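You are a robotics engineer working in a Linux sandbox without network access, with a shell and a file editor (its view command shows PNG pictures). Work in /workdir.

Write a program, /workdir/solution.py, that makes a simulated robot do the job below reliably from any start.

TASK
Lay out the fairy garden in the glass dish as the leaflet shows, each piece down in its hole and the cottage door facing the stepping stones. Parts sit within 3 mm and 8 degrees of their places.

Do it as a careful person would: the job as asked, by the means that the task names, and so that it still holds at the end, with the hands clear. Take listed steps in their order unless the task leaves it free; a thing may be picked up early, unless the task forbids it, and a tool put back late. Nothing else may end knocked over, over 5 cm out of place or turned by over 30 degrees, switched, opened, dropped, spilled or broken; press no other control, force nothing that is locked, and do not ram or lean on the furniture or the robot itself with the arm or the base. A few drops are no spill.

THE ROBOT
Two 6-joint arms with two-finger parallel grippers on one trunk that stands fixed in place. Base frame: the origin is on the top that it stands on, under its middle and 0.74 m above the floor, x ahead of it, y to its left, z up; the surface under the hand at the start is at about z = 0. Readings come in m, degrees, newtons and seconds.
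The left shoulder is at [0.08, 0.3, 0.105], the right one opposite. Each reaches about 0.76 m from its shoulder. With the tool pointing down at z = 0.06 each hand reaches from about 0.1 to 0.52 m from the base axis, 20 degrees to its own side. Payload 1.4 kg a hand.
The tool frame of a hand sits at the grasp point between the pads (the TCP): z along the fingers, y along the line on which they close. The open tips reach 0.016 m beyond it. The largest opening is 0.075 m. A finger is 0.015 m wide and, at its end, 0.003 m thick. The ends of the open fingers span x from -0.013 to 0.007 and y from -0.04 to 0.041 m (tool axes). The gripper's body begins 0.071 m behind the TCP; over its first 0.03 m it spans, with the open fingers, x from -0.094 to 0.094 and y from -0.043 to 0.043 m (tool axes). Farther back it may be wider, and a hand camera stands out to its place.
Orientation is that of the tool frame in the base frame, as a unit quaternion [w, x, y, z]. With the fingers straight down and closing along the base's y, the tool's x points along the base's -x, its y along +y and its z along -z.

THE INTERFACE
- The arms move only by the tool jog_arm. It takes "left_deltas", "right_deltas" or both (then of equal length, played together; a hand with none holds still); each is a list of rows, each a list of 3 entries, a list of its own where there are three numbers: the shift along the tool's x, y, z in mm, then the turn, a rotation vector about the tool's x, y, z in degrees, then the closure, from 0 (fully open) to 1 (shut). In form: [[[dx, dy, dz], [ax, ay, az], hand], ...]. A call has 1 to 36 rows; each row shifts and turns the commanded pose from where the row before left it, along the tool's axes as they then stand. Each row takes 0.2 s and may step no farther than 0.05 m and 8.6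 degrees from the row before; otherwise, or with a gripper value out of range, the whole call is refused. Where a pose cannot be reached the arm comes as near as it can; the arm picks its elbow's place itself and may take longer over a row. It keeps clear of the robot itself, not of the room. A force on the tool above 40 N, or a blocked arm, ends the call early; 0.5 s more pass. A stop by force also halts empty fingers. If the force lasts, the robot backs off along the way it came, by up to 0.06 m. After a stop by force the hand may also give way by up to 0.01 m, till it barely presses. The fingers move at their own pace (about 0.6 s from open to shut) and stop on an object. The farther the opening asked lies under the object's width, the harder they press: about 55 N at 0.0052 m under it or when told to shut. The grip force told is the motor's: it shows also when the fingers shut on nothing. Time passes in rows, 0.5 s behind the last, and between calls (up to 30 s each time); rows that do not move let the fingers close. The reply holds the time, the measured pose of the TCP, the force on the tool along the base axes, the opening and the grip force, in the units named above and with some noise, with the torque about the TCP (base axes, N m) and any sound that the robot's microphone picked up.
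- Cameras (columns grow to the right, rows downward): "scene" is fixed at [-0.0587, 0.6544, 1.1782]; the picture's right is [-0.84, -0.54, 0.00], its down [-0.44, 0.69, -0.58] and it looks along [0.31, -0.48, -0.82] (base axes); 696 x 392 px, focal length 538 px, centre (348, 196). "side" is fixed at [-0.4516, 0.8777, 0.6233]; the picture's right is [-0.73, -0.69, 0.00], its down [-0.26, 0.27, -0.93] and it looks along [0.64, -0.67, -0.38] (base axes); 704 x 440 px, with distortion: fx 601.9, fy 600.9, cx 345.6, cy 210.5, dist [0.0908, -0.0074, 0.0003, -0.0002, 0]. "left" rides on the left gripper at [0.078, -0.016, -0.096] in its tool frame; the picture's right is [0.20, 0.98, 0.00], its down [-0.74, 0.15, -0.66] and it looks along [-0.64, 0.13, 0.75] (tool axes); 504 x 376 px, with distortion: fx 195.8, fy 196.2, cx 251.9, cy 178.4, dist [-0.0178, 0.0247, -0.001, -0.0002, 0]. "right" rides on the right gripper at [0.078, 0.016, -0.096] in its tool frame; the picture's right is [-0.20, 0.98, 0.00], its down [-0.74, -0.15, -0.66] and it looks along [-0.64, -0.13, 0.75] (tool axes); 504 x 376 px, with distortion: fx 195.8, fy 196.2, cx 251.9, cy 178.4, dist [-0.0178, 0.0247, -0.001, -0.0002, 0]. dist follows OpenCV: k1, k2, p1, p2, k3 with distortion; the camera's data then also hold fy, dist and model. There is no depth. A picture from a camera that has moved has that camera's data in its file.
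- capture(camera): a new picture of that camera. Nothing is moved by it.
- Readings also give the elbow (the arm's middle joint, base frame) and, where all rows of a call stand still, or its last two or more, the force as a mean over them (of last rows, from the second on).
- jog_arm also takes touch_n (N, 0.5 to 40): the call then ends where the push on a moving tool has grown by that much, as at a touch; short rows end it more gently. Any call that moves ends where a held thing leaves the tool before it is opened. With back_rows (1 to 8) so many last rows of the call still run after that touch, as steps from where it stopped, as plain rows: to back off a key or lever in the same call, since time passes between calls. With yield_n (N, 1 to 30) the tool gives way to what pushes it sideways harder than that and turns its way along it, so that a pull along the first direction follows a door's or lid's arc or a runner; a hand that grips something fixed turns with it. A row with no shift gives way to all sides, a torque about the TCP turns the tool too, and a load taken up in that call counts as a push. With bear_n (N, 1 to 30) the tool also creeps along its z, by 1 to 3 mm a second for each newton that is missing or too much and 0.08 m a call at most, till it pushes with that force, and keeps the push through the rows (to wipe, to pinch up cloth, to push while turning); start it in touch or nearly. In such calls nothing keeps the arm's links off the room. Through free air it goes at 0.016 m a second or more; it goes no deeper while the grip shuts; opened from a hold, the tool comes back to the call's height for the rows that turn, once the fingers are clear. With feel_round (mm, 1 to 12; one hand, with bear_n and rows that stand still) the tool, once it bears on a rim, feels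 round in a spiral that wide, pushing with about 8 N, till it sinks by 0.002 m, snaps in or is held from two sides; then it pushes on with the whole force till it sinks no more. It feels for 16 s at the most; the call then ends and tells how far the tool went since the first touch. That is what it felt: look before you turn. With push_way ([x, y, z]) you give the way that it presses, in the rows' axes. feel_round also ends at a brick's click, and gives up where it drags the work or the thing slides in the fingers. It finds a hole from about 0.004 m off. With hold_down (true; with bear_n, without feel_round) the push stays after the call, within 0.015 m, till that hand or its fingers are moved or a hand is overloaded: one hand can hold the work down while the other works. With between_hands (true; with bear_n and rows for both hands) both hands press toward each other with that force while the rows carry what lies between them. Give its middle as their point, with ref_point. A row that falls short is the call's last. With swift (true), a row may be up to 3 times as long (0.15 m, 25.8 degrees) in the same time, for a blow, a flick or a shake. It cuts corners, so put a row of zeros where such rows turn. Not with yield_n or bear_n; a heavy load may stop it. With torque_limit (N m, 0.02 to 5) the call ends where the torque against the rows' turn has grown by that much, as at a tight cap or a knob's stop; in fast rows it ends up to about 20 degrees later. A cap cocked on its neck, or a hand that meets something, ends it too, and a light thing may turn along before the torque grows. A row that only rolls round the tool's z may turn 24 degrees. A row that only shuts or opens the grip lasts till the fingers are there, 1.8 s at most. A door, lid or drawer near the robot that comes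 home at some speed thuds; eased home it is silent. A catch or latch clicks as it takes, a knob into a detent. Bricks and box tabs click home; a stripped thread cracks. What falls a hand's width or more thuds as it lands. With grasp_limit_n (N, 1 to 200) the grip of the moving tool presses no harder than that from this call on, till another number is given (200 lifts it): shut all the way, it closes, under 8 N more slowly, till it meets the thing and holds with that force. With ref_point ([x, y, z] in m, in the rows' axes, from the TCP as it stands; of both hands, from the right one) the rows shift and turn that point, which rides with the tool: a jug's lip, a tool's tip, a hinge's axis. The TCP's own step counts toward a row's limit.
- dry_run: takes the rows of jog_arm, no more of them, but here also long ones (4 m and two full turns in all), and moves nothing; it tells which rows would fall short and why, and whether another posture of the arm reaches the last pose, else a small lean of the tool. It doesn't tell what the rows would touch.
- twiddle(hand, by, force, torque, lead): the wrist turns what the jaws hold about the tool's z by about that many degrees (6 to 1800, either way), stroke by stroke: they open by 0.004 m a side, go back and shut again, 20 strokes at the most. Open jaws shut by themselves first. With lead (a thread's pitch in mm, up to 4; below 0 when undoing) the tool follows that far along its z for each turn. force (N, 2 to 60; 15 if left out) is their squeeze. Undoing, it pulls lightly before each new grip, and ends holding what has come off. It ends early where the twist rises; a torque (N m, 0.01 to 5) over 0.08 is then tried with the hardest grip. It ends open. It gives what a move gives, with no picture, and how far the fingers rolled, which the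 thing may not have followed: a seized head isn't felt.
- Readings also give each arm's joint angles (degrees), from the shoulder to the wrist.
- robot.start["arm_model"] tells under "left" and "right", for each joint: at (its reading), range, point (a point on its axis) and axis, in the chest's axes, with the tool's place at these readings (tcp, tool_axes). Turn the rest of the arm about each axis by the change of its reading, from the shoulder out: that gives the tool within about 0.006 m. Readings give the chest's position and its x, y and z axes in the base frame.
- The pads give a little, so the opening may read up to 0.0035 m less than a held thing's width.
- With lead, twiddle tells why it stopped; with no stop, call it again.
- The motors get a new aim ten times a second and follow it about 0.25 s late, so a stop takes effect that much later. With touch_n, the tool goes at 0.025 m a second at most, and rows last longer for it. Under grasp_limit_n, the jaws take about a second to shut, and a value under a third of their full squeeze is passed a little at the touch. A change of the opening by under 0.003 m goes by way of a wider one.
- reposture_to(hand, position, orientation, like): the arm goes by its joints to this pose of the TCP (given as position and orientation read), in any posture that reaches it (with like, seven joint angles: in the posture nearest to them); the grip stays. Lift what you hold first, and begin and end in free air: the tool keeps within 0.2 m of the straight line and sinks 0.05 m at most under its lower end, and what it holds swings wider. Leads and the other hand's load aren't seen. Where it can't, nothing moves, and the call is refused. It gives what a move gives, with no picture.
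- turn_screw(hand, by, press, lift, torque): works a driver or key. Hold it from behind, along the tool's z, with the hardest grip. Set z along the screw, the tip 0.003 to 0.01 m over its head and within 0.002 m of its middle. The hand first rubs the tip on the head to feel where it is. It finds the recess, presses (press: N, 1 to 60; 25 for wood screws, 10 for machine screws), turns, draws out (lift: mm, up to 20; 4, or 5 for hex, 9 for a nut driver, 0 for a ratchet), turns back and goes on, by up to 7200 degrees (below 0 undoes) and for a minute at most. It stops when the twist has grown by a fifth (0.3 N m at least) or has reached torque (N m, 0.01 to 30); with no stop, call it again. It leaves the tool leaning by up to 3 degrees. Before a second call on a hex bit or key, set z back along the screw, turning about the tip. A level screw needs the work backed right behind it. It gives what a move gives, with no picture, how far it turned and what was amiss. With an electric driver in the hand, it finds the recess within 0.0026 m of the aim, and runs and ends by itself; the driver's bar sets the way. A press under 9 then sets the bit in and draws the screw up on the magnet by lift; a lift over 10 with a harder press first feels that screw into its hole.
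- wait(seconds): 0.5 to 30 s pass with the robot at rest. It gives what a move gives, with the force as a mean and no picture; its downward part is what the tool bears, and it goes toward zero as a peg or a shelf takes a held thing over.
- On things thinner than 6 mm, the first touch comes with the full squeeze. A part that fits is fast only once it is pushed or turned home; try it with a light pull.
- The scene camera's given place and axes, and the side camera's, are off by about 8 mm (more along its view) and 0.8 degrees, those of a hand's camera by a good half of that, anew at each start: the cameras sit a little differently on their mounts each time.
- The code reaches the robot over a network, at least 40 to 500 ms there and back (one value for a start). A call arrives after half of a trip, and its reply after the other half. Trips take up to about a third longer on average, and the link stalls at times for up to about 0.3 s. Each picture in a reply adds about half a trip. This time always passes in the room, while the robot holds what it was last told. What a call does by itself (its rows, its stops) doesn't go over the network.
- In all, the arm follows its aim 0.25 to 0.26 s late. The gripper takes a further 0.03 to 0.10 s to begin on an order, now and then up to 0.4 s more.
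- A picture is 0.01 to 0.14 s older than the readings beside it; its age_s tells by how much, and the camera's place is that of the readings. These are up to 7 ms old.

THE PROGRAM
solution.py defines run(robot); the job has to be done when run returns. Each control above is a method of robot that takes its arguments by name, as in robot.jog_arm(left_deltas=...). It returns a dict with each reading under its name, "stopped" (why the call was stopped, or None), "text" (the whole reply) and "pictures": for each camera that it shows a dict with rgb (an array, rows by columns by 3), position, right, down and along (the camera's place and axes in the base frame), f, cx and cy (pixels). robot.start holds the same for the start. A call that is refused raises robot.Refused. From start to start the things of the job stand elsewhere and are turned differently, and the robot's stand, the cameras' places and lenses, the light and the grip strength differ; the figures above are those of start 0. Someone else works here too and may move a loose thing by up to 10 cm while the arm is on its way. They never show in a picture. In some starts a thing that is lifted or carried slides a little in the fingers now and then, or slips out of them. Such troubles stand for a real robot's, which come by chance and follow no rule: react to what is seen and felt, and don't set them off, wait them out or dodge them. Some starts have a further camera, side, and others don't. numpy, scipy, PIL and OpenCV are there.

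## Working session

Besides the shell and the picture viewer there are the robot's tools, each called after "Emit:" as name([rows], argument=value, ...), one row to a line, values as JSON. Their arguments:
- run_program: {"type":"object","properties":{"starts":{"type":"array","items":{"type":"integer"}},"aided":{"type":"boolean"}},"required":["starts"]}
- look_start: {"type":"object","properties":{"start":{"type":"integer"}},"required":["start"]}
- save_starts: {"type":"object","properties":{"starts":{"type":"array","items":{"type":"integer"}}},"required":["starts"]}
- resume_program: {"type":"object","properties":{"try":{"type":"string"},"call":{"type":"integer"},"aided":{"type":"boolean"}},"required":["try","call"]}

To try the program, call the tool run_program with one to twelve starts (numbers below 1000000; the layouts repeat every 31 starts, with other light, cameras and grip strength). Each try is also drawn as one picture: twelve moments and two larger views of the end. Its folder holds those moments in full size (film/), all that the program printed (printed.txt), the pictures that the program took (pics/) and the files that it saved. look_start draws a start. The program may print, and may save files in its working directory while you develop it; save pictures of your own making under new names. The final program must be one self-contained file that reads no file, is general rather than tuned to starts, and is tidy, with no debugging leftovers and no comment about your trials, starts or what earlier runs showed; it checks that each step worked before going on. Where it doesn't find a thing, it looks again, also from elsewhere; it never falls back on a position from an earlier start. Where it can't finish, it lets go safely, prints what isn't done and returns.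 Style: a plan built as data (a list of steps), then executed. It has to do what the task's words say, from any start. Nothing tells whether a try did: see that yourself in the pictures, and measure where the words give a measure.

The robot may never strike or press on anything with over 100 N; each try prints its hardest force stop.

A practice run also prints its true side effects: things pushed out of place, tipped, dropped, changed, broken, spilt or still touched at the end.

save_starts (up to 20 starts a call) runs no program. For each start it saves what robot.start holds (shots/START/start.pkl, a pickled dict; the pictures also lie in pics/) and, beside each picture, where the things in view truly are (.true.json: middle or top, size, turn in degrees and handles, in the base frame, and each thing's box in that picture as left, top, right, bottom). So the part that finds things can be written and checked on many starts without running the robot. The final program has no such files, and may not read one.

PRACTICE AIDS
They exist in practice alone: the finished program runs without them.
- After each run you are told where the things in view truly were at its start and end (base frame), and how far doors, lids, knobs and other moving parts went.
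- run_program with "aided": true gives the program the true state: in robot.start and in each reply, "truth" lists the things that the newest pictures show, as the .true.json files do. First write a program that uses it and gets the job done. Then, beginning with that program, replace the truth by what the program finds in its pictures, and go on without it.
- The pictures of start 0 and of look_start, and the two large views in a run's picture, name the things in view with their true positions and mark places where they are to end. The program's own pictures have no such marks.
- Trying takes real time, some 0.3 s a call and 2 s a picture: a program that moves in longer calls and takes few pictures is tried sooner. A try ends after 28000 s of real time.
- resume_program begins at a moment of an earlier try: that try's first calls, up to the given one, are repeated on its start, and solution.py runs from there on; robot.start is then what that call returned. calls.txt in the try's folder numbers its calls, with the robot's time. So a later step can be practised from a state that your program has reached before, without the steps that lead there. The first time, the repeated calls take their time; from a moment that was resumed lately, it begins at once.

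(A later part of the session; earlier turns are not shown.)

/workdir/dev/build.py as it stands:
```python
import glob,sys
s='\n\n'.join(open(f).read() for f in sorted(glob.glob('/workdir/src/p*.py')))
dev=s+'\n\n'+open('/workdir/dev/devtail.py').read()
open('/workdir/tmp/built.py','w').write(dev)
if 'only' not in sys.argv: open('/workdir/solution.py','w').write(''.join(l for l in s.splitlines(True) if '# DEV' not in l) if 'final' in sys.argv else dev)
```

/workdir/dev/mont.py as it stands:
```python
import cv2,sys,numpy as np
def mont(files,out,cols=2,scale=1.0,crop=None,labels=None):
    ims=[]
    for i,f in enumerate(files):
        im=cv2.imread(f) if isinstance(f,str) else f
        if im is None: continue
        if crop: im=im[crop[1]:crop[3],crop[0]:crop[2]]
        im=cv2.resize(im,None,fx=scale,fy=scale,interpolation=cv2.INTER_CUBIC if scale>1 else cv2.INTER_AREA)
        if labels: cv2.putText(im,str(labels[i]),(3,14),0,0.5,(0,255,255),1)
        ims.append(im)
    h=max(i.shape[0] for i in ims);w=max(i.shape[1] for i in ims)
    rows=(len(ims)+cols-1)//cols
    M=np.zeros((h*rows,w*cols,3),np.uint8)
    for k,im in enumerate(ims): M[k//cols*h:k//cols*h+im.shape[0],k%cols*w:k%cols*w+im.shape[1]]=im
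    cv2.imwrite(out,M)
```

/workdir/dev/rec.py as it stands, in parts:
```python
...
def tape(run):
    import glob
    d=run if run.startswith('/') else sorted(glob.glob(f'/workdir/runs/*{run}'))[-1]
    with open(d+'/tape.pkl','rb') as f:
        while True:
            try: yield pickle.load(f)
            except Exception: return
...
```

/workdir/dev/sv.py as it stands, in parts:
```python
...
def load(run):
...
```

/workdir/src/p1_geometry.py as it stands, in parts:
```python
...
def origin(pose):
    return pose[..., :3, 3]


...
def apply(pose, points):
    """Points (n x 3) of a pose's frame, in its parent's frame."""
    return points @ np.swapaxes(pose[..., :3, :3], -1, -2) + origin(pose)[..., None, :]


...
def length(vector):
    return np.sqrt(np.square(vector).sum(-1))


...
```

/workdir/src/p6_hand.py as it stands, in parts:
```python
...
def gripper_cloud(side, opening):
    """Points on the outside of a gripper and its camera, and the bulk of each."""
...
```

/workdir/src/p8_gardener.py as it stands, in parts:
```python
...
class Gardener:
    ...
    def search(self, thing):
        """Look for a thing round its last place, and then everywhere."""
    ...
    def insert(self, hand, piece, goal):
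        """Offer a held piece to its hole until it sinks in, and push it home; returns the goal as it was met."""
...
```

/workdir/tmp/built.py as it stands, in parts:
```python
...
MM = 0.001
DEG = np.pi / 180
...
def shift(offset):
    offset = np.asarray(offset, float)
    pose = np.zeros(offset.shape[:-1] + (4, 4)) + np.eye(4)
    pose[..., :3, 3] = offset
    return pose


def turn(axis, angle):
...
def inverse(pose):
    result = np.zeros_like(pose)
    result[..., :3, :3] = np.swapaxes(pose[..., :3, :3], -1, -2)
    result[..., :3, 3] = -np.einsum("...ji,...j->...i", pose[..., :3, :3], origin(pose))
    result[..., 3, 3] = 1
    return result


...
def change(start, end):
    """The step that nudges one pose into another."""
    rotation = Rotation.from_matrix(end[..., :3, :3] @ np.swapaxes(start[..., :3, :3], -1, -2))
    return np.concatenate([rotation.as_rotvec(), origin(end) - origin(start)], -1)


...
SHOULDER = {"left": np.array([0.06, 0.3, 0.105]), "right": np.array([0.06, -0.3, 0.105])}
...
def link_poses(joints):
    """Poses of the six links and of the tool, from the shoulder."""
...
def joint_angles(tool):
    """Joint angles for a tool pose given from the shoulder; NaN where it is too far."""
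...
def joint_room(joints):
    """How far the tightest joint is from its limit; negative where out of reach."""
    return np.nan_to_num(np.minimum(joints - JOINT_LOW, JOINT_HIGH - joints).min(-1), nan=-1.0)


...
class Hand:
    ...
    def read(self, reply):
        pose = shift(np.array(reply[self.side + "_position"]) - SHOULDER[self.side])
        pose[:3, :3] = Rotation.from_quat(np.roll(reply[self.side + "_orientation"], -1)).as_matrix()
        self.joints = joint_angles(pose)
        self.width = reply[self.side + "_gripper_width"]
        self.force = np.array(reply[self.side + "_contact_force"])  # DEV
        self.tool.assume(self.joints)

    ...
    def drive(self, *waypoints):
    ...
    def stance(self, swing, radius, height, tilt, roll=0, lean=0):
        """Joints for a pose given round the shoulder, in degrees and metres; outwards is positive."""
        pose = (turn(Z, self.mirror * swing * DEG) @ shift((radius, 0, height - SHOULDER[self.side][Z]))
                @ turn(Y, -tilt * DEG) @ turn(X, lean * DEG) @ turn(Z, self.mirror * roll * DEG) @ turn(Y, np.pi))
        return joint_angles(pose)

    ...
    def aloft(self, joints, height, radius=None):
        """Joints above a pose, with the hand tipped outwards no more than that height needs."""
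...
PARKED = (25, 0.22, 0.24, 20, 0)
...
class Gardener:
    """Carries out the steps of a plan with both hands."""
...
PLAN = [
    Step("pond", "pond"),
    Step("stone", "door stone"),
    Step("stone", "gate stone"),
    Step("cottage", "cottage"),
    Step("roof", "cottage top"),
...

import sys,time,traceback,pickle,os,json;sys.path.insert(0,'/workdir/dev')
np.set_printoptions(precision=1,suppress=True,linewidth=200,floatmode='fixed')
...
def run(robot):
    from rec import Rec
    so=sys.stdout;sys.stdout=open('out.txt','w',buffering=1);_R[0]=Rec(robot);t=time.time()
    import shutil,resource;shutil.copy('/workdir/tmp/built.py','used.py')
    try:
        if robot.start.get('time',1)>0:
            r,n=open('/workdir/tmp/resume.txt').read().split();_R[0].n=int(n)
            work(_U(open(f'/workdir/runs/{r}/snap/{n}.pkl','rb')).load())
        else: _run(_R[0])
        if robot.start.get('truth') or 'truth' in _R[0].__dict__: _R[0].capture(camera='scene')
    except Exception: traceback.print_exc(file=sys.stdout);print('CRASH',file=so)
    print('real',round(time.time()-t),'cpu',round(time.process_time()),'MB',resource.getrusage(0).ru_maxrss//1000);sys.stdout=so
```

View /workdir/start0/pics/000_side.png

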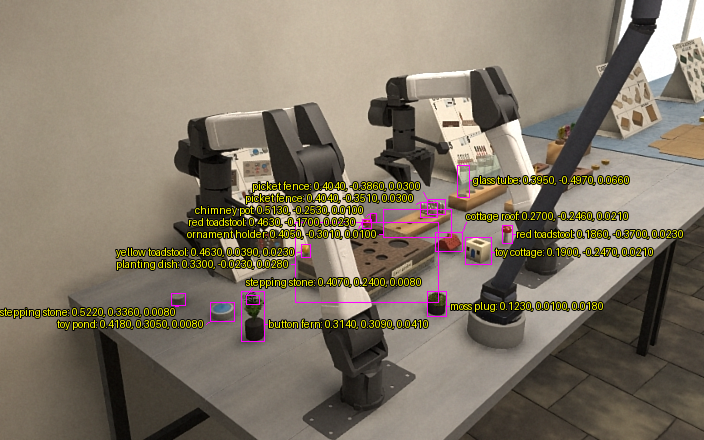

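```bash
cd /workdir/dev; cat core.py truth.py; cat > q6.py <<'E'
import sys;sys.path.insert(0,'/workdir/dev')
from rec import tape
import re,numpy as np
for run in sys.argv[1:]:
    seen=0;last=None
    for i,(n,k,r) in enumerate(tape(run)):
        t=r if isinstance(r,str) else r.get('text','')
        if 'out of reach' in t or 'would meet' in t or 'fall short' in t:
            side=[s for s in('left','right') if s+'_deltas' in k]
            key=re.sub(r'[-\d.]+','',t[:120])
            if seen<6 or key!=last and seen<14:
                print(run,i,n,side,repr(t[:330]) if n=='dry_run' or isinstance(r,str) else ([l for l in t.splitlines() if 'reach' in l],r[side[0]+'_position'],r[side[0]+'_joint angles']));seen+=1
            last=key
E
python q6.py 016_start2 016_start3 016_start4 016_start5 2>&1 | cut -c1-420
```

```text
import sys,pickle,time;sys.path.insert(0,'/workdir/dev')
log=print
import glob
for f in [g.split('/')[-1][:-3] for g in sorted(glob.glob('/workdir/src/p*.py'))]: exec(compile(open(f'/workdir/src/{f}.py').read(),f'/workdir/src/{f}.py','exec'))
from mont import mont
np.set_printoptions(precision=2,suppress=True,linewidth=170)
def camT(p):
    u,_,v=np.linalg.svd(np.array([p['right'],p['down'],p['along']]).T);T=shift(p['position']);T[:3,:3]=u@v;return T
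def mount(h):
    R=np.array([[0.2022,-0.73864,-0.64306],[0.97934,0.15254,0.13272],[0,-0.65661,0.75423]]);T=shift([.0781,-.016,-.0967]);u,_,v=np.linalg.svd(R);T[:3,:3]=u@v
    return T if h=='left' else np.diag([1,-1,1,1.])@T@np.diag([-1,1,1,1.])
def overlay(pic,items,h=45,k=4,centre=None,text=''):
    c=pic.project(apply(items[0][1],items[0][0].centre[None]) if centre is None else centre[None])[0].round()
    im=cv2.resize(cv2.getRectSubPix(pic.rgb,(2*h+1,2*h+1),tuple(c))[...,::-1],None,fx=k,fy=k,interpolation=cv2.INTER_CUBIC)
    for it in items:
        for u in pic.outline(it[0],it[1],it[2] if len(it)>2 else [])[0].pixel:
            v=((u-c+h+.5)*k).astype(int)
            if (v>=0).all() and (v<len(im)).all(): im[v[1],v[0]]=(255,255,0);im[v[1]-1,v[0]]=(255,0,255)
    if pic.joints is not None: im=im[::-1,::-1].copy()
    cv2.putText(im,text,(3,12),0,.42,(0,255,255),1);return im
import json,glob
def truth(s):
    th=[]
    for f in sorted(glob.glob(f'/workdir/shots/{s}/pics/*.true.json')):
        for t in json.load(open(f))['things']:
            if not any(u['name']==t['name'] and u['centre']==t['centre'] for u in th if 'centre' in u and 'centre' in t): th.append(t)
    return th
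016_start4 174 jog_arm ['right'] (["right hand out of reach, approached as far as the arm can: row 4 (row 4: the arm would meet the robot's body; short by 0.005 m and 1.0 degrees)"], [0.1235, 0.2135, 0.0821], [80.3, 36.9, 0.0, 68.3, 45.5, 73.1, -35.2])
016_start4 175 jog_arm ['right'] (["right hand out of reach, approached as far as the arm can: row 5 (row 5: the arm would meet the robot's body; short by 0.005 m and 1.0 degrees)"], [0.1228, 0.2122, 0.0785], [80.5, 37.0, 0.0, 68.9, 45.2, 73.8, -34.8])
016_start4 177 jog_arm ['right'] (["right hand out of reach, approached as far as the arm can: row 4 (row 4: the arm would meet the robot's body; short by 0.007 m and 1.0 degrees)"], [0.1242, 0.2106, 0.0713], [80.8, 36.9, 0.0, 70.5, 43.8, 75.2, -34.6])
016_start4 220 jog_arm ['right'] (["right hand out of reach, approached as far as the arm can: row 4 (row 4: the arm would meet the robot's body; short by 0.006 m and 1.0 degrees)"], [0.122, 0.213, 0.0721], [80.3, 38.3, 0.0, 68.0, 46.0, 72.5, -35.4])
016_start4 222 jog_arm ['right'] (["right hand out of reach, approached as far as the arm can: row 4 (row 4: the arm would meet the robot's body; short by 0.007 m and 1.0 degrees)"], [0.1254, 0.2131, 0.0684], [80.5, 38.0, 0.0, 69.2, 44.5, 74.4, -34.8])
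016_start4 229 jog_arm ['right'] (["right hand out of reach, approached as far as the arm can: row 1 (row 1: the arm would meet the robot's body; short by 0.004 m and 0.0 degrees)"], [0.1242, 0.2127, 0.0751], [80.9, 37.3, 0.0, 69.0, 44.9, 75.3, -34.4])
016_start4 381 dry_run ['right'] "right hand would fall short: row 16 (row 16: the arm can't take that pose from this posture; short by 0.025 m and 1.0 degrees; another posture of the arm reaches the last pose)"
016_start4 382 dry_run ['right'] "right hand would fall short: row 17 (row 17: the arm can't take that pose from this posture; short by 0.03 m and 2.0 degrees; another posture of the arm reaches the last pose)"
016_start4 383 dry_run ['right'] "right hand would fall short: row 16 (row 16: the arm can't take that pose from this posture; short by 0.013 m and 1.0 degrees; another posture of the arm reaches the last pose)"
016_start4 483 dry_run ['right'] 'right hand would fall short: row 24 (row 24: joint 4 at its end (1 is at the shoulder); short by 0.012 m and 2.0 degrees; no clear posture reaches the last pose from here; it does with the tool turned by [4.0, -14.0, 4.0] degrees about the base axes)'
016_start4 488 dry_run ['right'] 'right hand would fall short: row 5 (row 5: joint 4 at its end (1 is at the shoulder); short by 0.011 m and 0.0 degrees; no clear posture reaches the last pose from here; it does with the tool turned by [4.0, -14.0, 4.0] degrees about the base axes)'
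016_start4 489 dry_run ['right'] 'right hand would fall short: row 23 (row 23: joint 4 at its end (1 is at the shoulder); short by 0.031 m and 0.0 degrees; no clear posture reaches the last pose from here; it does with the tool turned by [4.0, -14.0, 4.0] degrees about the base axes)'
016_start4 500 dry_run ['right'] 'right hand would fall short: row 5 (row 5: joint 4 at its end (1 is at the shoulder); short by 0.011 m and 0.0 degrees; no clear posture reaches the last pose from here; it does with the tool turned by [4.0, -14.0, 4.0] degrees about the base axes)'
016_start4 501 dry_run ['right'] 'right hand would fall short: row 23 (row 23: joint 4 at its end (1 is at the shoulder); short by 0.031 m and 0.0 degrees; no clear posture reaches the last pose from here; it does with the tool turned by [4.0, -14.0, 4.0] degrees about the base axes)'
016_start5 125 jog_arm ['right'] (["right hand out of reach, approached as far as the arm can: row 4 (row 4: the arm would meet the robot's body; short by 0.005 m and 1.0 degrees)"], [0.0602, 0.1582, 0.0749], [90.4, 37.7, 0.0, 64.8, 67.8, 77.4, -66.9])
016_start5 128 jog_arm ['right'] (["right hand out of reach, approached as far as the arm can: row 4 (row 4: the arm would meet the robot's body; short by 0.006 m and 1.0 degrees)"], [0.0582, 0.1573, 0.0685], [91.1, 37.2, 0.0, 67.2, 65.5, 78.8, -66.4])
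016_start5 129 jog_arm ['right'] (["right hand out of reach, approached as far as the arm can: row 5 (row 5: the arm would meet the robot's body; short by 0.004 m and 1.0 degrees)"], [0.0587, 0.1579, 0.0727], [91.4, 37.0, 0.0, 66.6, 65.9, 79.6, -66.1])
016_start5 135 dry_run ['right'] 'right hand would fall short: row 2 (row 2: the arm would meet the other arm; short by 0.029 m and 1.0 degrees; no clear posture reaches the last pose from here; it does with the tool turned by [14.0, -5.0, -3.0] degrees about the base axes)'
016_start5 136 dry_run ['right'] 'right hand would fall short: row 2, 3 (row 2: the arm would meet the other arm; short by 0.026 m and 2.0 degrees; no clear posture reaches the last pose from here; it does with the tool turned by [14.0, -5.0, -3.0] degrees about the base axes)'
016_start5 137 dry_run ['right'] 'right hand would fall short: row 2, 3, 4 (row 2: the arm would meet the other arm; short by 0.025 m and 1.0 degrees; no clear posture reaches the last pose from here; it does with the tool turned by [14.0, -5.0, -3.0] degrees about the base axes)'
016_start5 139 dry_run ['right'] 'right hand would fall short: row 2, 3, 6, 7 (row 2: the arm would meet the other arm; short by 0.007 m and 1.0 degrees; no clear posture reaches the last pose from here; it does with the tool turned by [14.0, -5.0, -3.0] degrees about the base axes)'
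016_start5 140 dry_run ['right'] 'right hand would fall short: row 2, 3, 9 (row 2: the arm would meet the other arm; short by 0.009 m and 1.0 degrees; no clear posture reaches the last pose from here; it does with the tool turned by [14.0, -5.0, -3.0] degrees about the base axes)'
016_start5 141 dry_run ['right'] 'right hand would fall short: row 3, 9, 10, 11 (row 3: the arm would meet the other arm; short by 0.016 m and 2.0 degrees; no clear posture reaches the last pose from here; it does with the tool turned by [14.0, -5.0, -3.0] degrees about the base axes)'
016_start5 142 dry_run ['right'] 'right hand would fall short: row 2 (row 2: the arm would meet the other arm; short by 0.029 m and 1.0 degrees; no clear posture reaches the last pose from here; it does with the tool turned by [14.0, -5.0, -3.0] degrees about the base axes)'
016_start5 143 dry_run ['right'] 'right hand would fall short: row 2, 3 (row 2: the arm would meet the other arm; short by 0.026 m and 2.0 degrees; no clear posture reaches the last pose from here; it does with the tool turned by [14.0, -5.0, -3.0] degrees about the base axes)'
016_start5 144 dry_run ['right'] 'right hand would fall short: row 2, 3, 4 (row 2: the arm would meet the other arm; short by 0.025 m and 1.0 degrees; no clear posture reaches the last pose from here; it does with the tool turned by [14.0, -5.0, -3.0] degrees about the base axes)'
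016_start5 146 dry_run ['right'] 'right hand would fall short: row 2, 3, 6, 7 (row 2: the arm would meet the other arm; short by 0.007 m and 1.0 degrees; no clear posture reaches the last pose from here; it does with the tool turned by [14.0, -5.0, -3.0] degrees about the base axes)'
016_start5 147 dry_run ['right'] 'right hand would fall short: row 2, 3, 9 (row 2: the arm would meet the other arm; short by 0.009 m and 1.0 degrees; no clear posture reaches the last pose from here; it does with the tool turned by [14.0, -5.0, -3.0] degrees about the base axes)'
```

```bash
cd /workdir; python dev/build.py only; python - <<'E'
s=open('/workdir/tmp/built.py').read()
s=s[:s.index("import sys,time,traceback,pickle")]
s+='''
import pickle,re
def log(*a): pass
def run(robot):
    g=Gardener(robot,PLAN)
    for h in g.hands: h.drive(h.aloft(h.joints,0.17),h.stance(*PARKED))
    rng=np.random.default_rng(int(abs(robot.start['left_position'][0])*1e5));out=[]
    for h in g.hands:
        n=0
        while n<130:
            p=np.array([rng.uniform(-.02,.3),rng.uniform(-.45,.5)*h.mirror,rng.uniform(.015,.2)])
            T=shift(p)@turn(Z,rng.uniform(0,7))@turn(Y,rng.uniform(0,1)**2*.9)@turn(Z,rng.uniform(0,7))@turn(Y,np.pi)
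            q=joint_angles(shift(-SHOULDER[h.side])@T)
            if not joint_room(q)>2*DEG: continue
            v=np.array([.3,p[1]*.7+.1*h.mirror,.1])+rng.normal(size=3)*(.04,.05,.03)
            V=T.copy();V[:3,3]=v;m=joint_angles(shift(-SHOULDER[h.side])@V)
            if not joint_room(m)>2*DEG: continue
            m[5]=q[5]
            Q=np.vstack([np.linspace(h.aim,m,8),np.linspace(m,q,29)[1:]])
            P=link_poses(Q)[-1];st=change(np.eye(4),inverse(P[:-1])@P[1:]);c=float(rng.choice([0,.5,1]))
            try: r=robot.dry_run(**{h.side+'_deltas':[[(x[3:]/MM).tolist(),(x[:3]/DEG).tolist(),c] for x in st]})['text']
            except robot.Refused as e: r='refused '+str(e)
            out.append((h.side,Q,c,r));n+=1
    pickle.dump(out,open('probe.pkl','wb'))
'''
open('/workdir/solution.py','w').write(s)
E
```

```text
(no output)
```

Emit:
run_program(starts=[0,3,4], aided=true)

```text
start 0: the program ran to its end; ended at 44 s after 262 calls; force stops 0; side effects: none; picture: runs/017_start0/film.png
truly, at the start (base frame, m): planting dish middle [0.33, -0.023, 0.028], turned -88.0 degrees; stepping stone middle [0.407, 0.24, 0.008], turned 30.0 degrees; stepping stone middle [0.522, 0.336, 0.008], turned 137.0 degrees; toy pond middle [0.418, 0.305, 0.008], turned -144.0 degrees; moss plug middle [0.123, 0.01, 0.018], turned -117.0 degrees; toy cottage middle [0.19, -0.247, 0.021], turned 176.0 degrees; button fern middle [0.314, 0.309, 0.041], turned 78.0 degrees; red toadstool middle [0.186, -0.37, 0.023], turned -41.0 degrees; red toadstool middle [0.463, -0.17, 0.023], turned 135.0 degrees; yellow toadstool middle [0.463, 0.039, 0.023], turned -160.0 degrees; picket fence middle [0.404, -0.351, 0.03], turned 0.0 degrees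; picket fence middle [0.404, -0.386, 0.03], turned 0.0 degrees; cottage roof middle [0.27, -0.246, 0.021], turned 93.0 degrees; chimney pot middle [0.513, -0.253, 0.01], turned -15.0 degrees; ornament holder middle [0.405, -0.301, 0.01], turned -90.0 degrees; glass tube middle [0.395, -0.497, 0.066], turned -90.0 degrees
truly, at the end (base frame, m): planting dish middle [0.33, -0.023, 0.028], turned -88.0 degrees; stepping stone middle [0.407, 0.24, 0.008], turned 30.0 degrees; stepping stone middle [0.522, 0.336, 0.008], turned 137.0 degrees; toy pond middle [0.418, 0.305, 0.008], turned -144.0 degrees; moss plug middle [0.123, 0.01, 0.018], turned -117.0 degrees; toy cottage middle [0.19, -0.247, 0.021], turned 176.0 degrees; button fern middle [0.314, 0.309, 0.041], turned 78.0 degrees; button fern middle [0.204, 0.201, 0.041], turned -16.0 degrees; red toadstool middle [0.186, -0.37, 0.023], turned -41.0 degrees; red toadstool middle [0.463, -0.17, 0.023], turned 135.0 degrees; yellow toadstool middle [0.463, 0.039, 0.023], turned -160.0 degrees; picket fence middle [0.404, -0.351, 0.03], turned 0.0 degrees; picket fence middle [0.404, -0.386, 0.03], turned 0.0 degrees; cottage roof middle [0.27, -0.246, 0.021], turned 93.0 degrees; chimney pot middle [0.513, -0.253, 0.01], turned -15.0 degrees; glass tube middle [0.395, -0.497, 0.066], turned -90.0 degrees

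start 3: the program ran to its end; ended at 21 s after 262 calls; force stops 0; side effects: none; picture: runs/017_start3/film.png
truly, at the start (base frame, m): planting dish middle [0.281, -0.006, 0.028], turned -83.0 degrees; stepping stone middle [0.433, 0.028, 0.008], turned 109.0 degrees; stepping stone middle [0.497, 0.37, 0.008], turned 116.0 degrees; toy pond middle [0.454, 0.275, 0.008], turned -31.0 degrees; moss plug middle [0.155, 0.318, 0.018], turned -53.0 degrees; toy cottage middle [0.298, -0.304, 0.021], turned 180.0 degrees; button fern middle [0.347, 0.222, 0.041], turned -125.0 degrees; button fern middle [0.253, 0.394, 0.041], turned -24.0 degrees; red toadstool middle [0.452, -0.063, 0.023], turned 110.0 degrees; red toadstool middle [0.268, -0.24, 0.023], turned 176.0 degrees; yellow toadstool middle [0.47, -0.409, 0.023], turned -132.0 degrees; picket fence middle [0.405, -0.33, 0.03], turned 0.0 degrees; picket fence middle [0.405, -0.365, 0.03], turned 0.0 degrees; cottage roof middle [0.2, -0.421, 0.021], turned 89.0 degrees; chimney pot middle [0.304, -0.192, 0.01], turned 34.0 degrees; ornament holder middle [0.405, -0.28, 0.01], turned -90.0 degrees
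truly, at the end (base frame, m): planting dish middle [0.281, -0.006, 0.028], turned -83.0 degrees; stepping stone middle [0.433, 0.028, 0.008], turned 109.0 degrees; stepping stone middle [0.497, 0.37, 0.008], turned 116.0 degrees; toy pond middle [0.454, 0.275, 0.008], turned -31.0 degrees; moss plug middle [0.155, 0.318, 0.018], turned -53.0 degrees; toy cottage middle [0.298, -0.304, 0.021], turned 180.0 degrees; button fern middle [0.347, 0.222, 0.041], turned -125.0 degrees; button fern middle [0.253, 0.394, 0.041], turned -24.0 degrees; red toadstool middle [0.452, -0.063, 0.023], turned 110.0 degrees; red toadstool middle [0.268, -0.24, 0.023], turned 176.0 degrees; yellow toadstool middle [0.47, -0.409, 0.023], turned -132.0 degrees; picket fence middle [0.405, -0.33, 0.03], turned 0.0 degrees; picket fence middle [0.405, -0.365, 0.03], turned 0.0 degrees; cottage roof middle [0.2, -0.421, 0.021], turned 89.0 degrees; chimney pot middle [0.304, -0.192, 0.01], turned 34.0 degrees; glass tube middle [0.395, -0.497, 0.066], turned -90.0 degrees

start 4: the program ran to its end; ended at 65 s after 262 calls; force stops 0; side effects: none; picture: runs/017_start4/film.png
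truly, at the start (base frame, m): planting dish middle [0.32, 0.141, 0.028], turned -87.0 degrees; stepping stone middle [0.46, 0.136, 0.008], turned -126.0 degrees; stepping stone middle [0.16, 0.093, 0.008], turned -14.0 degrees; toy pond middle [0.307, 0.447, 0.008], turned 130.0 degrees; moss plug middle [0.144, 0.385, 0.018], turned -44.0 degrees; toy cottage middle [0.128, 0.197, 0.021], turned 118.0 degrees; button fern middle [0.419, 0.341, 0.041], turned -2.0 degrees; button fern middle [0.496, 0.563, 0.041], turned 145.0 degrees; red toadstool middle [0.538, -0.189, 0.023], turned 166.0 degrees; red toadstool middle [0.278, -0.204, 0.023], turned 55.0 degrees; yellow toadstool middle [0.23, -0.253, 0.023], turned 167.0 degrees; picket fence middle [0.376, -0.223, 0.03], turned 1.0 degrees; picket fence middle [0.376, -0.258, 0.03], turned 1.0 degrees; cottage roof middle [0.226, -0.131, 0.021], turned -9.0 degrees; chimney pot middle [0.215, -0.032, 0.01], turned 32.0 degrees; ornament holder middle [0.375, -0.173, 0.01], turned -89.0 degrees
truly, at the end (base frame, m): planting dish middle [0.32, 0.141, 0.028], turned -87.0 degrees; stepping stone middle [0.46, 0.136, 0.008], turned -126.0 degrees; stepping stone middle [0.16, 0.093, 0.008], turned -14.0 degrees; toy pond middle [0.307, 0.447, 0.008], turned 130.0 degrees; moss plug middle [0.144, 0.385, 0.018], turned -44.0 degrees; toy cottage middle [0.128, 0.197, 0.021], turned 118.0 degrees; button fern middle [0.419, 0.341, 0.041], turned -2.0 degrees; button fern middle [0.496, 0.563, 0.041], turned 145.0 degrees; red toadstool middle [0.538, -0.189, 0.023], turned 166.0 degrees; red toadstool middle [0.278, -0.204, 0.023], turned 55.0 degrees; yellow toadstool middle [0.23, -0.253, 0.023], turned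 167.0 degrees; picket fence middle [0.376, -0.223, 0.03], turned 1.0 degrees; picket fence middle [0.376, -0.258, 0.03], turned 1.0 degrees; cottage roof middle [0.226, -0.131, 0.021], turned -9.0 degrees; chimney pot middle [0.215, -0.032, 0.01], turned 32.0 degrees; oak upright middle [0.265, -0.435, 0.064], turned -90.0 degrees
```

```bash
cd /workdir; python dev/build.py; cd dev; cat > pr.py <<'E'
from core import *
import re,collections
D=[]
for s in (0,3,4): D+=[(s,)+x for x in pickle.load(open(f'/workdir/runs/017_start{s}/probe.pkl','rb'))]
B=[];F=[];C=collections.Counter()
for s,side,Q,c,r in D:
    m=re.search(r'\(row (\d+): ([^;]*);',r)
    if not m:
        C['ok' if 'refused' not in r else r[:60]]+=1
        if 'refused' not in r: F+=[(s,side,q,c) for q in Q[8:]]
        continue
    k=int(m[1]);C[m[2]]+=1
    if k>8: B.append((s,side,Q[k],c,m[2]));F+=[(s,side,q,c) for q in Q[8:k-1]]
if __name__=='__main__':
  print(C,len(F))
  for why in set(b[4] for b in B):
    print(why)
    for s,side,q,c,w in [b for b in B if b[4]==why][:14]:
        L=link_poses(q);o=SHOULDER[side];m=np.array([1,1 if side=='left' else -1,1])
        print(s,side[0],c,(q/DEG).round().astype(int),*[((origin(L[k])+o)*m*1000).round().astype(int) for k in (2,3,4,6)])
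E
python pr.py
```

```text
Counter({'ok': 579, "the arm would meet the robot's body": 190, 'the arm would meet the other arm': 11}) 20145
the arm would meet the robot's body
0 l 0.0 [-81 -38 141  53  -8 -10] [ 38 440 314] [ 77 191 315] [ 82 162 247] [101 139  78]
0 l 0.5 [-93  27  78  75   3 -71] [ 52 159 340] [ 38 -93 331] [ 38 -92 257] [-13 -74  94]
0 l 0.5 [-62 -16 134  74   3 -48] [ 36 346 359] [149 129 295] [142 143 222] [ 76 181  68]
0 l 1.0 [ 24 -29 143  67   0 -43] [-39 255 336] [188 358 292] [188 358 218] [170 317  52]
0 l 0.0 [-82 -13 129  50   4 -65] [ 54 339 362] [ 89  95 307] [ 92  78 235] [45 52 72]
0 l 0.5 [ 17 -30 145  75 -29  46] [-49 268 333] [189 338 287] [178 335 213] [ 98 425  90]
0 l 0.0 [-93  24  93  63 -10  19] [ 54 172 346] [ 43 -73 285] [ 43 -72 211] [ 89 -30  51]
0 l 1.0 [-98  24  84  77 -13  25] [ 42 174 346] [  8 -75 326] [  9 -69 252] [ 71 -24  99]
0 l 0.0 [-90   7  99  76  -2  29] [ 60 248 367] [ 59  -4 356] [ 59  -2 282] [ 87  42 118]
0 l 0.0 [ 86 -26 141  67   0  84] [ 54 204 342] [ 69 451 294] [ 69 449 220] [ 24 443  54]
0 l 1.0 [ 16 -32 147  68  31 -79] [-55 267 329] [183 335 279] [179 334 205] [197 211  85]
0 l 0.5 [-86   5 117  59  -3  37] [ 63 258 368] [ 81  20 289] [ 81  21 215] [112  62  51]
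0 l 0.5 [ 72 -24 136  71   5  62] [ 34 217 346] [110 455 311] [108 451 237] [ 77 430  69]
0 l 1.0 [-91  35  66  78   1 -23] [ 58 128 321] [  55 -124  333] [  55 -125  259] [ 36 -88  92]
the arm would meet the other arm
0 l 0.0 [ -89   29   82   27  -26 -105] [ 61 151 336] [ 64 -99 305] [  64 -149  250] [ 101 -270  134]
0 l 0.5 [-78  35  87  23 -28 -92] [ 94 133 322] [ 143 -102  245] [ 151 -144  184] [ 209 -231   48]
0 r 0.0 [89 40 51 75  6 93] [ 63 111 307] [  67 -136  362] [  67 -154  290] [  41 -198  126]
0 r 0.5 [ 88  40  60  54  26 -14] [ 68 111 307] [  79 -141  324] [  80 -174  258] [ 163 -197  108]
3 l 0.0 [-76  50  49  63  11 -53] [114  85 276] [ 176 -158  300] [ 182 -181  230] [ 123 -221   73]
3 l 1.0 [-90  47  54  79   0 -41] [ 59  87 286] [  57 -165  298] [  57 -164  224] [  30 -130   58]
4 l 0.0 [-81  29  78  28  -3 -20] [ 83 154 336] [121 -95 319] [ 129 -146  266] [ 135 -232  117]
4 l 0.5 [-75  47  55  45  -4 -87] [117  96 286] [ 184 -147  296] [ 195 -187  235] [ 187 -285   94]
4 r 0.5 [79 55 35 69 -9 11] [106  69 257] [ 155 -171  319] [ 160 -198  250] [ 130 -224   83]
4 r 0.0 [ 88  51  52  83  -2 -82] [ 69  74 269] [  79 -178  271] [  79 -170  197] [ 117 -143   32]
4 r 0.0 [87 51 42 77 -4 11] [ 72  75 271] [  85 -173  317] [  85 -184  244] [  64 -170   74]
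```

```bash
cd /workdir/dev; cat > pr2.py <<'E'
from pr import *
from scipy.optimize import least_squares
def seg(p,a,b):
    ax=b-a;t=np.clip(((p-a)*ax).sum(-1)/(ax@ax),0,1);return length(p-a-t[...,None]*ax)
def parts(items):
    Q=np.array([i[2] for i in items]);sd=np.array([i[1]=='left' for i in items]);L=link_poses(Q)
    o=np.where(sd[:,None],SHOULDER['left'],SHOULDER['right']);m=np.where(sd[:,None],1,np.array([1,-1,1]))
    return L,o,m,sd
Bb=[b for b in B if 'body' in b[4]];PB=parts(Bb);PF=parts(F[::3])
def pts(P,x):
    L,o,m,sd=P;t=np.linspace(0,1,8)[:,None]
    def line(a,b): return (a[:,None]*(1-t)+b[:,None]*t+o[:,None])*m[:,None]
    tl=lambda v:apply(L[6],np.array([v]))[:,0]
    cam=np.where(sd[:,None],tl([.078,-.016,-.096]),tl([.078,.016,-.096]))
    return [line(origin(L[1]),origin(L[2])),line(origin(L[2]),origin(L[3])),line(origin(L[3]),origin(L[4])),line(origin(L[4]),tl([x[0],0,x[1]])),line(tl([x[2],0,x[3]]),tl([x[4],0,x[5]])),line(cam,cam)]
def clear(P,x):
    ps=pts(P,x);r=x[6:12]
    obs=[(np.array([x[12],0,0.05]),np.array([x[13],0,.45]),0),(np.array([x[14],.3,0]),np.array([x[14],.3,x[15]]),x[16])]
    return np.array([[seg(p,a,b).min(1)-ri-rr for p,ri in zip(ps,r)] for a,b,rr in obs])
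x0=np.array([-.044,-.09,-.044,-.09,0,0, .09,.09,.09,.09,.08,.07, 0,-.02, .06,.08,0])
def res(x): return np.r_[clear(PB,x).min((0,1))+.006,np.minimum(clear(PF,x).min((0,1)),0),(x-x0)*.02]
r=least_squares(res,x0,loss='soft_l1',f_scale=.003);x=r.x;print((x*1000).round())
c=clear(PB,x);v=c.min((0,1));print(np.percentile(v,[0,5,25,50,75,95,100])*1000,(clear(PF,x).min((0,1))<-.003).mean())
w=c.reshape(-1,len(v)).argmin(0);print(collections.Counter(map(int,w)))
for k in np.argsort(-v)[:8]: print(v[k]*1000,w[k],Bb[k][:2],(Bb[k][2]/DEG).round())
E
python pr2.py
```

```text
[ -33.  -43.  -44.  -89.   79.   -8.   38.   76.   83.   84.   12.   39.   34. -213.   59.   -2.   69.]
[-11.54  -7.69  -0.19  -0.12  -0.04  -0.01  -0.01] 0.0
Counter({6: 144, 3: 22, 9: 7, 5: 5, 10: 4, 4: 3, 1: 1})
-0.01283159459894434 6 (3, 'left') [  0. -45. 152.  64. -43. -88.]
-0.012832192841510937 6 (0, 'right') [  0. -26. 131.  82.   1. -34.]
-0.013032917485694684 6 (0, 'right') [  3. -31. 141.  71. -20. -81.]
-0.013113320464108735 6 (3, 'left') [ -4. -34. 136.  77.  -2. -35.]
-0.0133971640756958 6 (3, 'right') [  5. -11. 133.  79.   2. -26.]
-0.013464809690499902 6 (0, 'left') [ -5. -52. 146.  46.  27.  34.]
-0.013540162481867624 6 (3, 'left') [ -6. -35. 141.  73.   0.  67.]
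-0.0135881460896492 6 (0, 'right') [  6. -33. 138.  57. -22. -21.]
```

```bash
cd /workdir/dev; python - <<'E'
s=open('pr2.py').read()
s=s.replace("return np.array([[seg(p,a,b).min(1)-ri-rr for p,ri in zip(ps,r)] for a,b,rr in obs])","c=np.array([[seg(p,a,b).min(1)-ri-rr for p,ri in zip(ps,r)] for a,b,rr in obs]);c[1,:3]=1;return c")
open('pr2.py','w').write(s)
E
python pr2.py; cat > pr3.py <<'E'
from pr import *
for s,side,q,c,w in B:
    if 'body' in w and q[2]>120*DEG and abs(q[0])<60*DEG or 'body' in w and q[0]*(1 if side=='left' else -1)>0:
        L=link_poses(q);pts,_=gripper_cloud(side,round(75*(1-c)));P=apply(L[6],pts);k=length(P[:,:2]).argmin()
        if np.random.rand()<.45: print(side[0],c,(q/DEG).round().astype(int),[(int(length(origin(L[j])[:2])*1000),int(L[j][2,3]*1000+105)) for j in (3,4,6)],int(length(P[k,:2])*1000),int(P[k,2]*1000+105),(pts[k]*1000).astype(int))
E
python pr3.py
```

```text
[ -48.  -59.  -30. -115.  -25.  -53.  117.   45.   87.   83.   83.   38.   28. -138.   55.   92.   56.]
[-36.45 -17.83 -10.1   -4.7    1.8   22.18  96.61] 0.003276247207743857
Counter({10: 83, 11: 27, 3: 23, 4: 18, 5: 16, 9: 9, 2: 6, 0: 3, 1: 1})
96.61175783085545 2 (3, 'left') [-77.  23. 106.   7.  15. -86.]
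60.80539312525443 0 (3, 'right') [ 73.  60.  39.  56. -39. -34.]
45.8469780393276 5 (3, 'right') [ 88.  23.  97.  23.  -1. -11.]
36.48774890944059 0 (3, 'right') [ 90.  45.  76.  49.  47. -26.]
32.3931956954126 10 (4, 'left') [-74.   0. 126.  75.   1.  20.]
31.542754354447784 10 (3, 'right') [ 78. -12. 133.  67. -11. -58.]
27.023814442085175 5 (3, 'right') [ 99.  36.  75.  51.   9. -19.]
23.57691011843628 5 (3, 'right') [93. 32. 96. 32. 46.  0.]
l 1.0 [ 24 -29 143  67   0 -43] [(140, 292), (139, 218), (111, 52)] 68 120 [  6  50 -68]
l 0.5 [ 17 -30 145  75 -29  46] [(134, 286), (122, 213), (131, 90)] 53 176 [   6  -50 -110]
l 0.5 [ 72 -24 136  71   5  62] [(162, 310), (158, 236), (131, 68)] 86 140 [  6 -50 -68]
l 0.5 [ 61 -19 137  57 -15  11] [(177, 294), (184, 220), (165, 58)] 50 153 [  94  -32 -112]
l 0.0 [ -5 -52 146  46  27  34] [(60, 312), (109, 256), (193, 111)] 50 263 [ -27  -49 -200]
r 0.0 [-57 -30 141  69   0 -85] [(139, 302), (140, 228), (145, 62)] 77 171 [ -44   63 -110]
r 0.0 [-21 -30 138  72  -3   5] [(138, 314), (138, 240), (96, 73)] 14 185 [  94    0 -112]
r 0.0 [-14 -23 133  70   0 -10] [(167, 321), (167, 247), (124, 80)] 27 162 [ 94  32 -82]
r 0.5 [ 15 -28 134  73   0  -3] [(147, 328), (149, 254), (108, 86)] 13 197 [  94    0 -112]
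r 0.5 [-93 -15 141  60 -18 -35] [(186, 264), (179, 190), (129, 29)] 45 108 [ 94  32 -82]
r 0.5 [ 53 -23 151  62  31 -34] [(147, 242), (133, 170), (129, 48)] 57 128 [   6   50 -110]
l 1.0 [ 47 -33 134  80  -1  -4] [(129, 336), (128, 262), (80, 97)] 14 211 [  94    0 -112]
l 0.5 [  0 -45 152  64 -43 -88] [(84, 278), (96, 205), (146, 56)] 43 233 [ -60   49 -200]
l 1.0 [ 39 -20 144  44  38  30] [(166, 267), (181, 195), (194, 46)] 63 100 [  94  -32 -112]
l 1.0 [ 17 -27 137  79   0 108] [(151, 311), (139, 238), (132, 71)] 68 151 [-94 -50 -68]
l 1.0 [-17 -38 132  86   1 -82] [(108, 353), (107, 279), (109, 114)] 56 182 [-19  50 -68]
l 0.0 [ -6 -35 141  73   0  67] [(122, 312), (124, 238), (117, 71)] 51 180 [   6  -63 -110]
l 1.0 [ 41 -25 133  76   2  13] [(158, 326), (153, 252), (99, 88)] 7 177 [ 94 -32 -82]
l 0.5 [ 10 -38 149  58   0 -51] [(107, 281), (122, 209), (131, 40)] 64 140 [   6   50 -110]
l 0.0 [ -4 -34 136  77  -2 -35] [(126, 331), (127, 257), (94, 89)] 56 201 [   6   63 -110]
l 1.0 [-20 -38 138  79  -2  92] [(107, 332), (109, 258), (125, 93)] 60 290 [ -60  -49 -200]
r 1.0 [-83  -8 133  75 -18 -72] [(218, 275), (193, 205), (124, 48)] 99 129 [  6  50 -68]
r 0.5 [-34 -24 133  70   0  -2] [(162, 323), (164, 249), (125, 82)] 28 191 [  94    0 -112]
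r 0.0 [-47 -20 137  71   6 -44] [(175, 297), (165, 223), (120, 67)] 71 136 [  6  63 -68]
r 0.0 [-26 -27 131  73 -30 -21] [(152, 337), (154, 263), (137, 109)] 19 201 [  94   32 -112]
r 0.5 [ 28 -31 142  71   1 109] [(135, 298), (133, 224), (147, 57)] 73 128 [-94 -50 -68]
r 0.5 [-35 -19 135  64  -1 -16] [(180, 298), (179, 224), (135, 59)] 37 142 [ 94  32 -82]
r 0.0 [ 21 -42 136  75  -6 -56] [(93, 342), (107, 269), (116, 98)] 38 198 [   6   63 -110]
l 1.0 [ -6 -18 136  76  15  59] [(181, 292), (163, 220), (99, 61)] 72 141 [  6 -50 -68]
l 1.0 [ 44 -34 138  78   1  65] [(124, 324), (123, 250), (107, 84)] 58 153 [  6 -50 -68]
l 0.0 [ 19 -45 141  74   0 -81] [(81, 325), (94, 252), (125, 87)] 39 276 [ -27   49 -200]
l 0.0 [ 70  14 126  80  11  61] [(286, 214), (239, 157), (114, 39)] 77 53 [  6 -40  16]
l 1.0 [ 77  -2 131  72  10 -29] [(240, 259), (213, 190), (128, 55)] 109 168 [ 94   0 -82]
l 0.5 [115 -35 138  65  34  41] [(120, 325), (135, 252), (152, 95)] 36 122 [ 94 -32 -82]
l 0.0 [-55 -36 141  71   2 -62] [(116, 315), (122, 241), (124, 75)] 50 179 [   6   63 -110]
l 0.0 [ 63 -14 136  65  -9  37] [(194, 282), (185, 208), (140, 54)] 82 180 [  94  -32 -112]
r 0.5 [-68  -8 139  61  -5  38] [(205, 251), (189, 178), (128, 26)] 100 97 [  6 -50 -68]
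r 0.5 [-26 -25 146  63   2 -37] [(150, 271), (145, 197), (104, 34)] 55 121 [ 62  32 -82]
r 0.0 [-85 -47 157  35  23 -30] [(76, 256), (119, 196), (190, 55)] 59 204 [   8    0 -200]
r 1.0 [-30 -27 136  81  11 -51] [(152, 318), (139, 245), (106, 96)] 59 164 [  6  50 -68]
r 0.0 [ 17 -17 133  64  -9 -15] [(189, 303), (189, 229), (147, 62)] 48 174 [  94   32 -112]
r 0.5 [ 59 -30 147  63  -1 111] [(132, 277), (133, 203), (156, 37)] 74 145 [ -94  -50 -110]
r 1.0 [-59 -32 131  80   0 -11] [(133, 346), (133, 272), (90, 106)] 10 218 [  94   32 -112]
r 0.0 [-54 -31 139  72   1  31] [(133, 312), (133, 238), (98, 71)] 65 135 [  6 -62 -64]
```

```bash
cd /workdir/dev; cat > pr2.py <<'E'
from pr import *
from scipy.optimize import least_squares
def seg(p,a,b):
    ax=b-a;t=np.clip(((p-a)*ax).sum(-1)/(ax*ax).sum(-1),0,1);return length(p-a-t[...,None]*ax)
def parts(items):
    Q=np.array([i[2] for i in items]);sd=np.array([i[1]=='left' for i in items]);L=link_poses(Q)
    o=np.where(sd[:,None],SHOULDER['left'],SHOULDER['right']);m=np.where(sd[:,None],1,np.array([1,-1,1]))
    cl=np.array([apply(L[6][k],gripper_cloud(i[1],75)[0]) for k,i in enumerate(items)])
    t=np.linspace(0,1,8)[:,None]
    line=lambda a,b:a[:,None]*(1-t)+b[:,None]*t
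    f=lambda p:(p+o[:,None])*m[:,None]
    fore=line(apply(L[2],np.array([[-.06,0,.03]]))[:,0],origin(L[3]))
    return [f(p) for p in (cl[:,:-102][:,::3],cl[:,-102:-42],cl[:,-42:-12],cl[:,-12:],line(origin(L[3]),origin(L[4])),fore,line(origin(L[1]),origin(L[2])))]
Bb=[b for b in B if 'body' in b[4]];PB=parts(Bb);PF=parts(F[::5])
def clear(P,x):
    U=P[6];v=lambda *a:np.array(a)
    obs=[(v(x[0],0,.05),v(x[1],0,.45),x[2]),(v(0,0,0),v(0,0,x[3]),x[4]),(v(.06,.3,0),v(.06,.3,x[5]),x[6]),(U[:,:1],U[:,-1:],x[7])]
    r=[x[8],0,x[9],x[10],x[11],x[12],x[13]]
    c=np.array([[seg(p,a,b).min(1)-ri-rr if j<2 or k<4 else np.ones(len(p)) for k,(p,ri) in enumerate(zip(P,r))] for j,(a,b,rr) in enumerate(obs)]);return c
x0=np.array([0,-.12,.05,.03,.08,.1,.07,.06, 0,0,0,.04,.04,.04])
def res(x): return np.r_[clear(PB,x).min((0,1))+.006,np.minimum(clear(PF,x).min((0,1)),0),(x-x0)*.1]
r=least_squares(res,x0,loss='soft_l1',f_scale=.003,max_nfev=25);x=r.x;print((x*1000).round())
c=clear(PB,x);v=c.min((0,1));print(np.percentile(v,[0,5,25,50,75,95,100])*1000,(clear(PF,x).min((0,1))<-.003).mean())
w=c.reshape(-1,len(v)).argmin(0);print(collections.Counter(divmod(int(k),7) for k in w))
for k in np.r_[np.argsort(-v)[:12],np.argsort(v)[:4]]: print(round(v[k]*1000),divmod(int(w[k]),7),Bb[k][:2],Bb[k][3],(Bb[k][2]/DEG).round(),(PB[0][k].mean(0)*1000).round())
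E
time python pr2.py
```

```text
[  27. -134.   20.   23.   57.   91.   71.   32.    1.   -1.   -1.   40.   31.  106.]
[-21.36 -14.21  -8.53  -5.95  -1.72  20.39  98.9 ] 0.0019856043683296105
Counter({(2, 0): 67, (0, 1): 26, (2, 3): 24, (3, 3): 16, (0, 3): 15, (0, 0): 13, (2, 1): 13, (1, 0): 4, (0, 6): 3, (1, 1): 2, (1, 3): 2, (0, 5): 1})
99 (1, 1) (3, 'left') 0.5 [-77.  23. 106.   7.  15. -86.] [ 110. -200.   91.]
52 (0, 6) (3, 'right') 0.5 [ 73.  60.  39.  56. -39. -34.] [ 147. -260.   58.]
38 (1, 3) (3, 'right') 1.0 [ 88.  23.  97.  23.  -1. -11.] [  81. -179.   85.]
33 (2, 0) (3, 'right') 0.5 [ 78. -12. 133.  67. -11. -58.] [ 91. 145.  65.]
27 (0, 6) (3, 'right') 0.0 [ 90.  45.  76.  49.  47. -26.] [ 182. -151.   45.]
24 (2, 0) (4, 'left') 0.0 [ 63. -14. 136.  65.  -9.  37.] [ 88. 447.  67.]
24 (0, 3) (3, 'right') 0.5 [ 99.  36.  75.  51.   9. -19.] [  19. -166.   68.]
23 (2, 0) (3, 'left') 0.0 [-76. -26. 137.  69.   0. -77.] [ 65. 152.  85.]
21 (0, 1) (4, 'left') 0.0 [-109.  -15.  125.   65.  -14.    9.] [ 35. 104. 114.]
21 (2, 0) (3, 'left') 1.0 [-78. -18. 138.  64.  -6. -55.] [ 82. 151.  61.]
19 (2, 0) (4, 'left') 1.0 [ 77.  -2. 131.  72.  10. -29.] [131. 422.  65.]
18 (2, 0) (4, 'right') 0.5 [-68.  -8. 139.  61.  -5.  38.] [139. 414.  39.]
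-21 (1, 1) (0, 'right') 0.5 [ 94.   4. 139.  27.  36. -29.] [141.  51.  19.]
-21 (2, 3) (4, 'left') 0.5 [115. -35. 138.  65.  34.  41.] [ 60. 457. 115.]
-21 (2, 3) (0, 'right') 0.5 [-93. -15. 141.  60. -18. -35.] [ 83. 441.  46.]
-21 (2, 1) (0, 'right') 0.5 [ 53. -23. 151.  62.  31. -34.] [186. 287.  56.]
real	0m42.171s
user	0m43.993s
sys	0m0.087s
```

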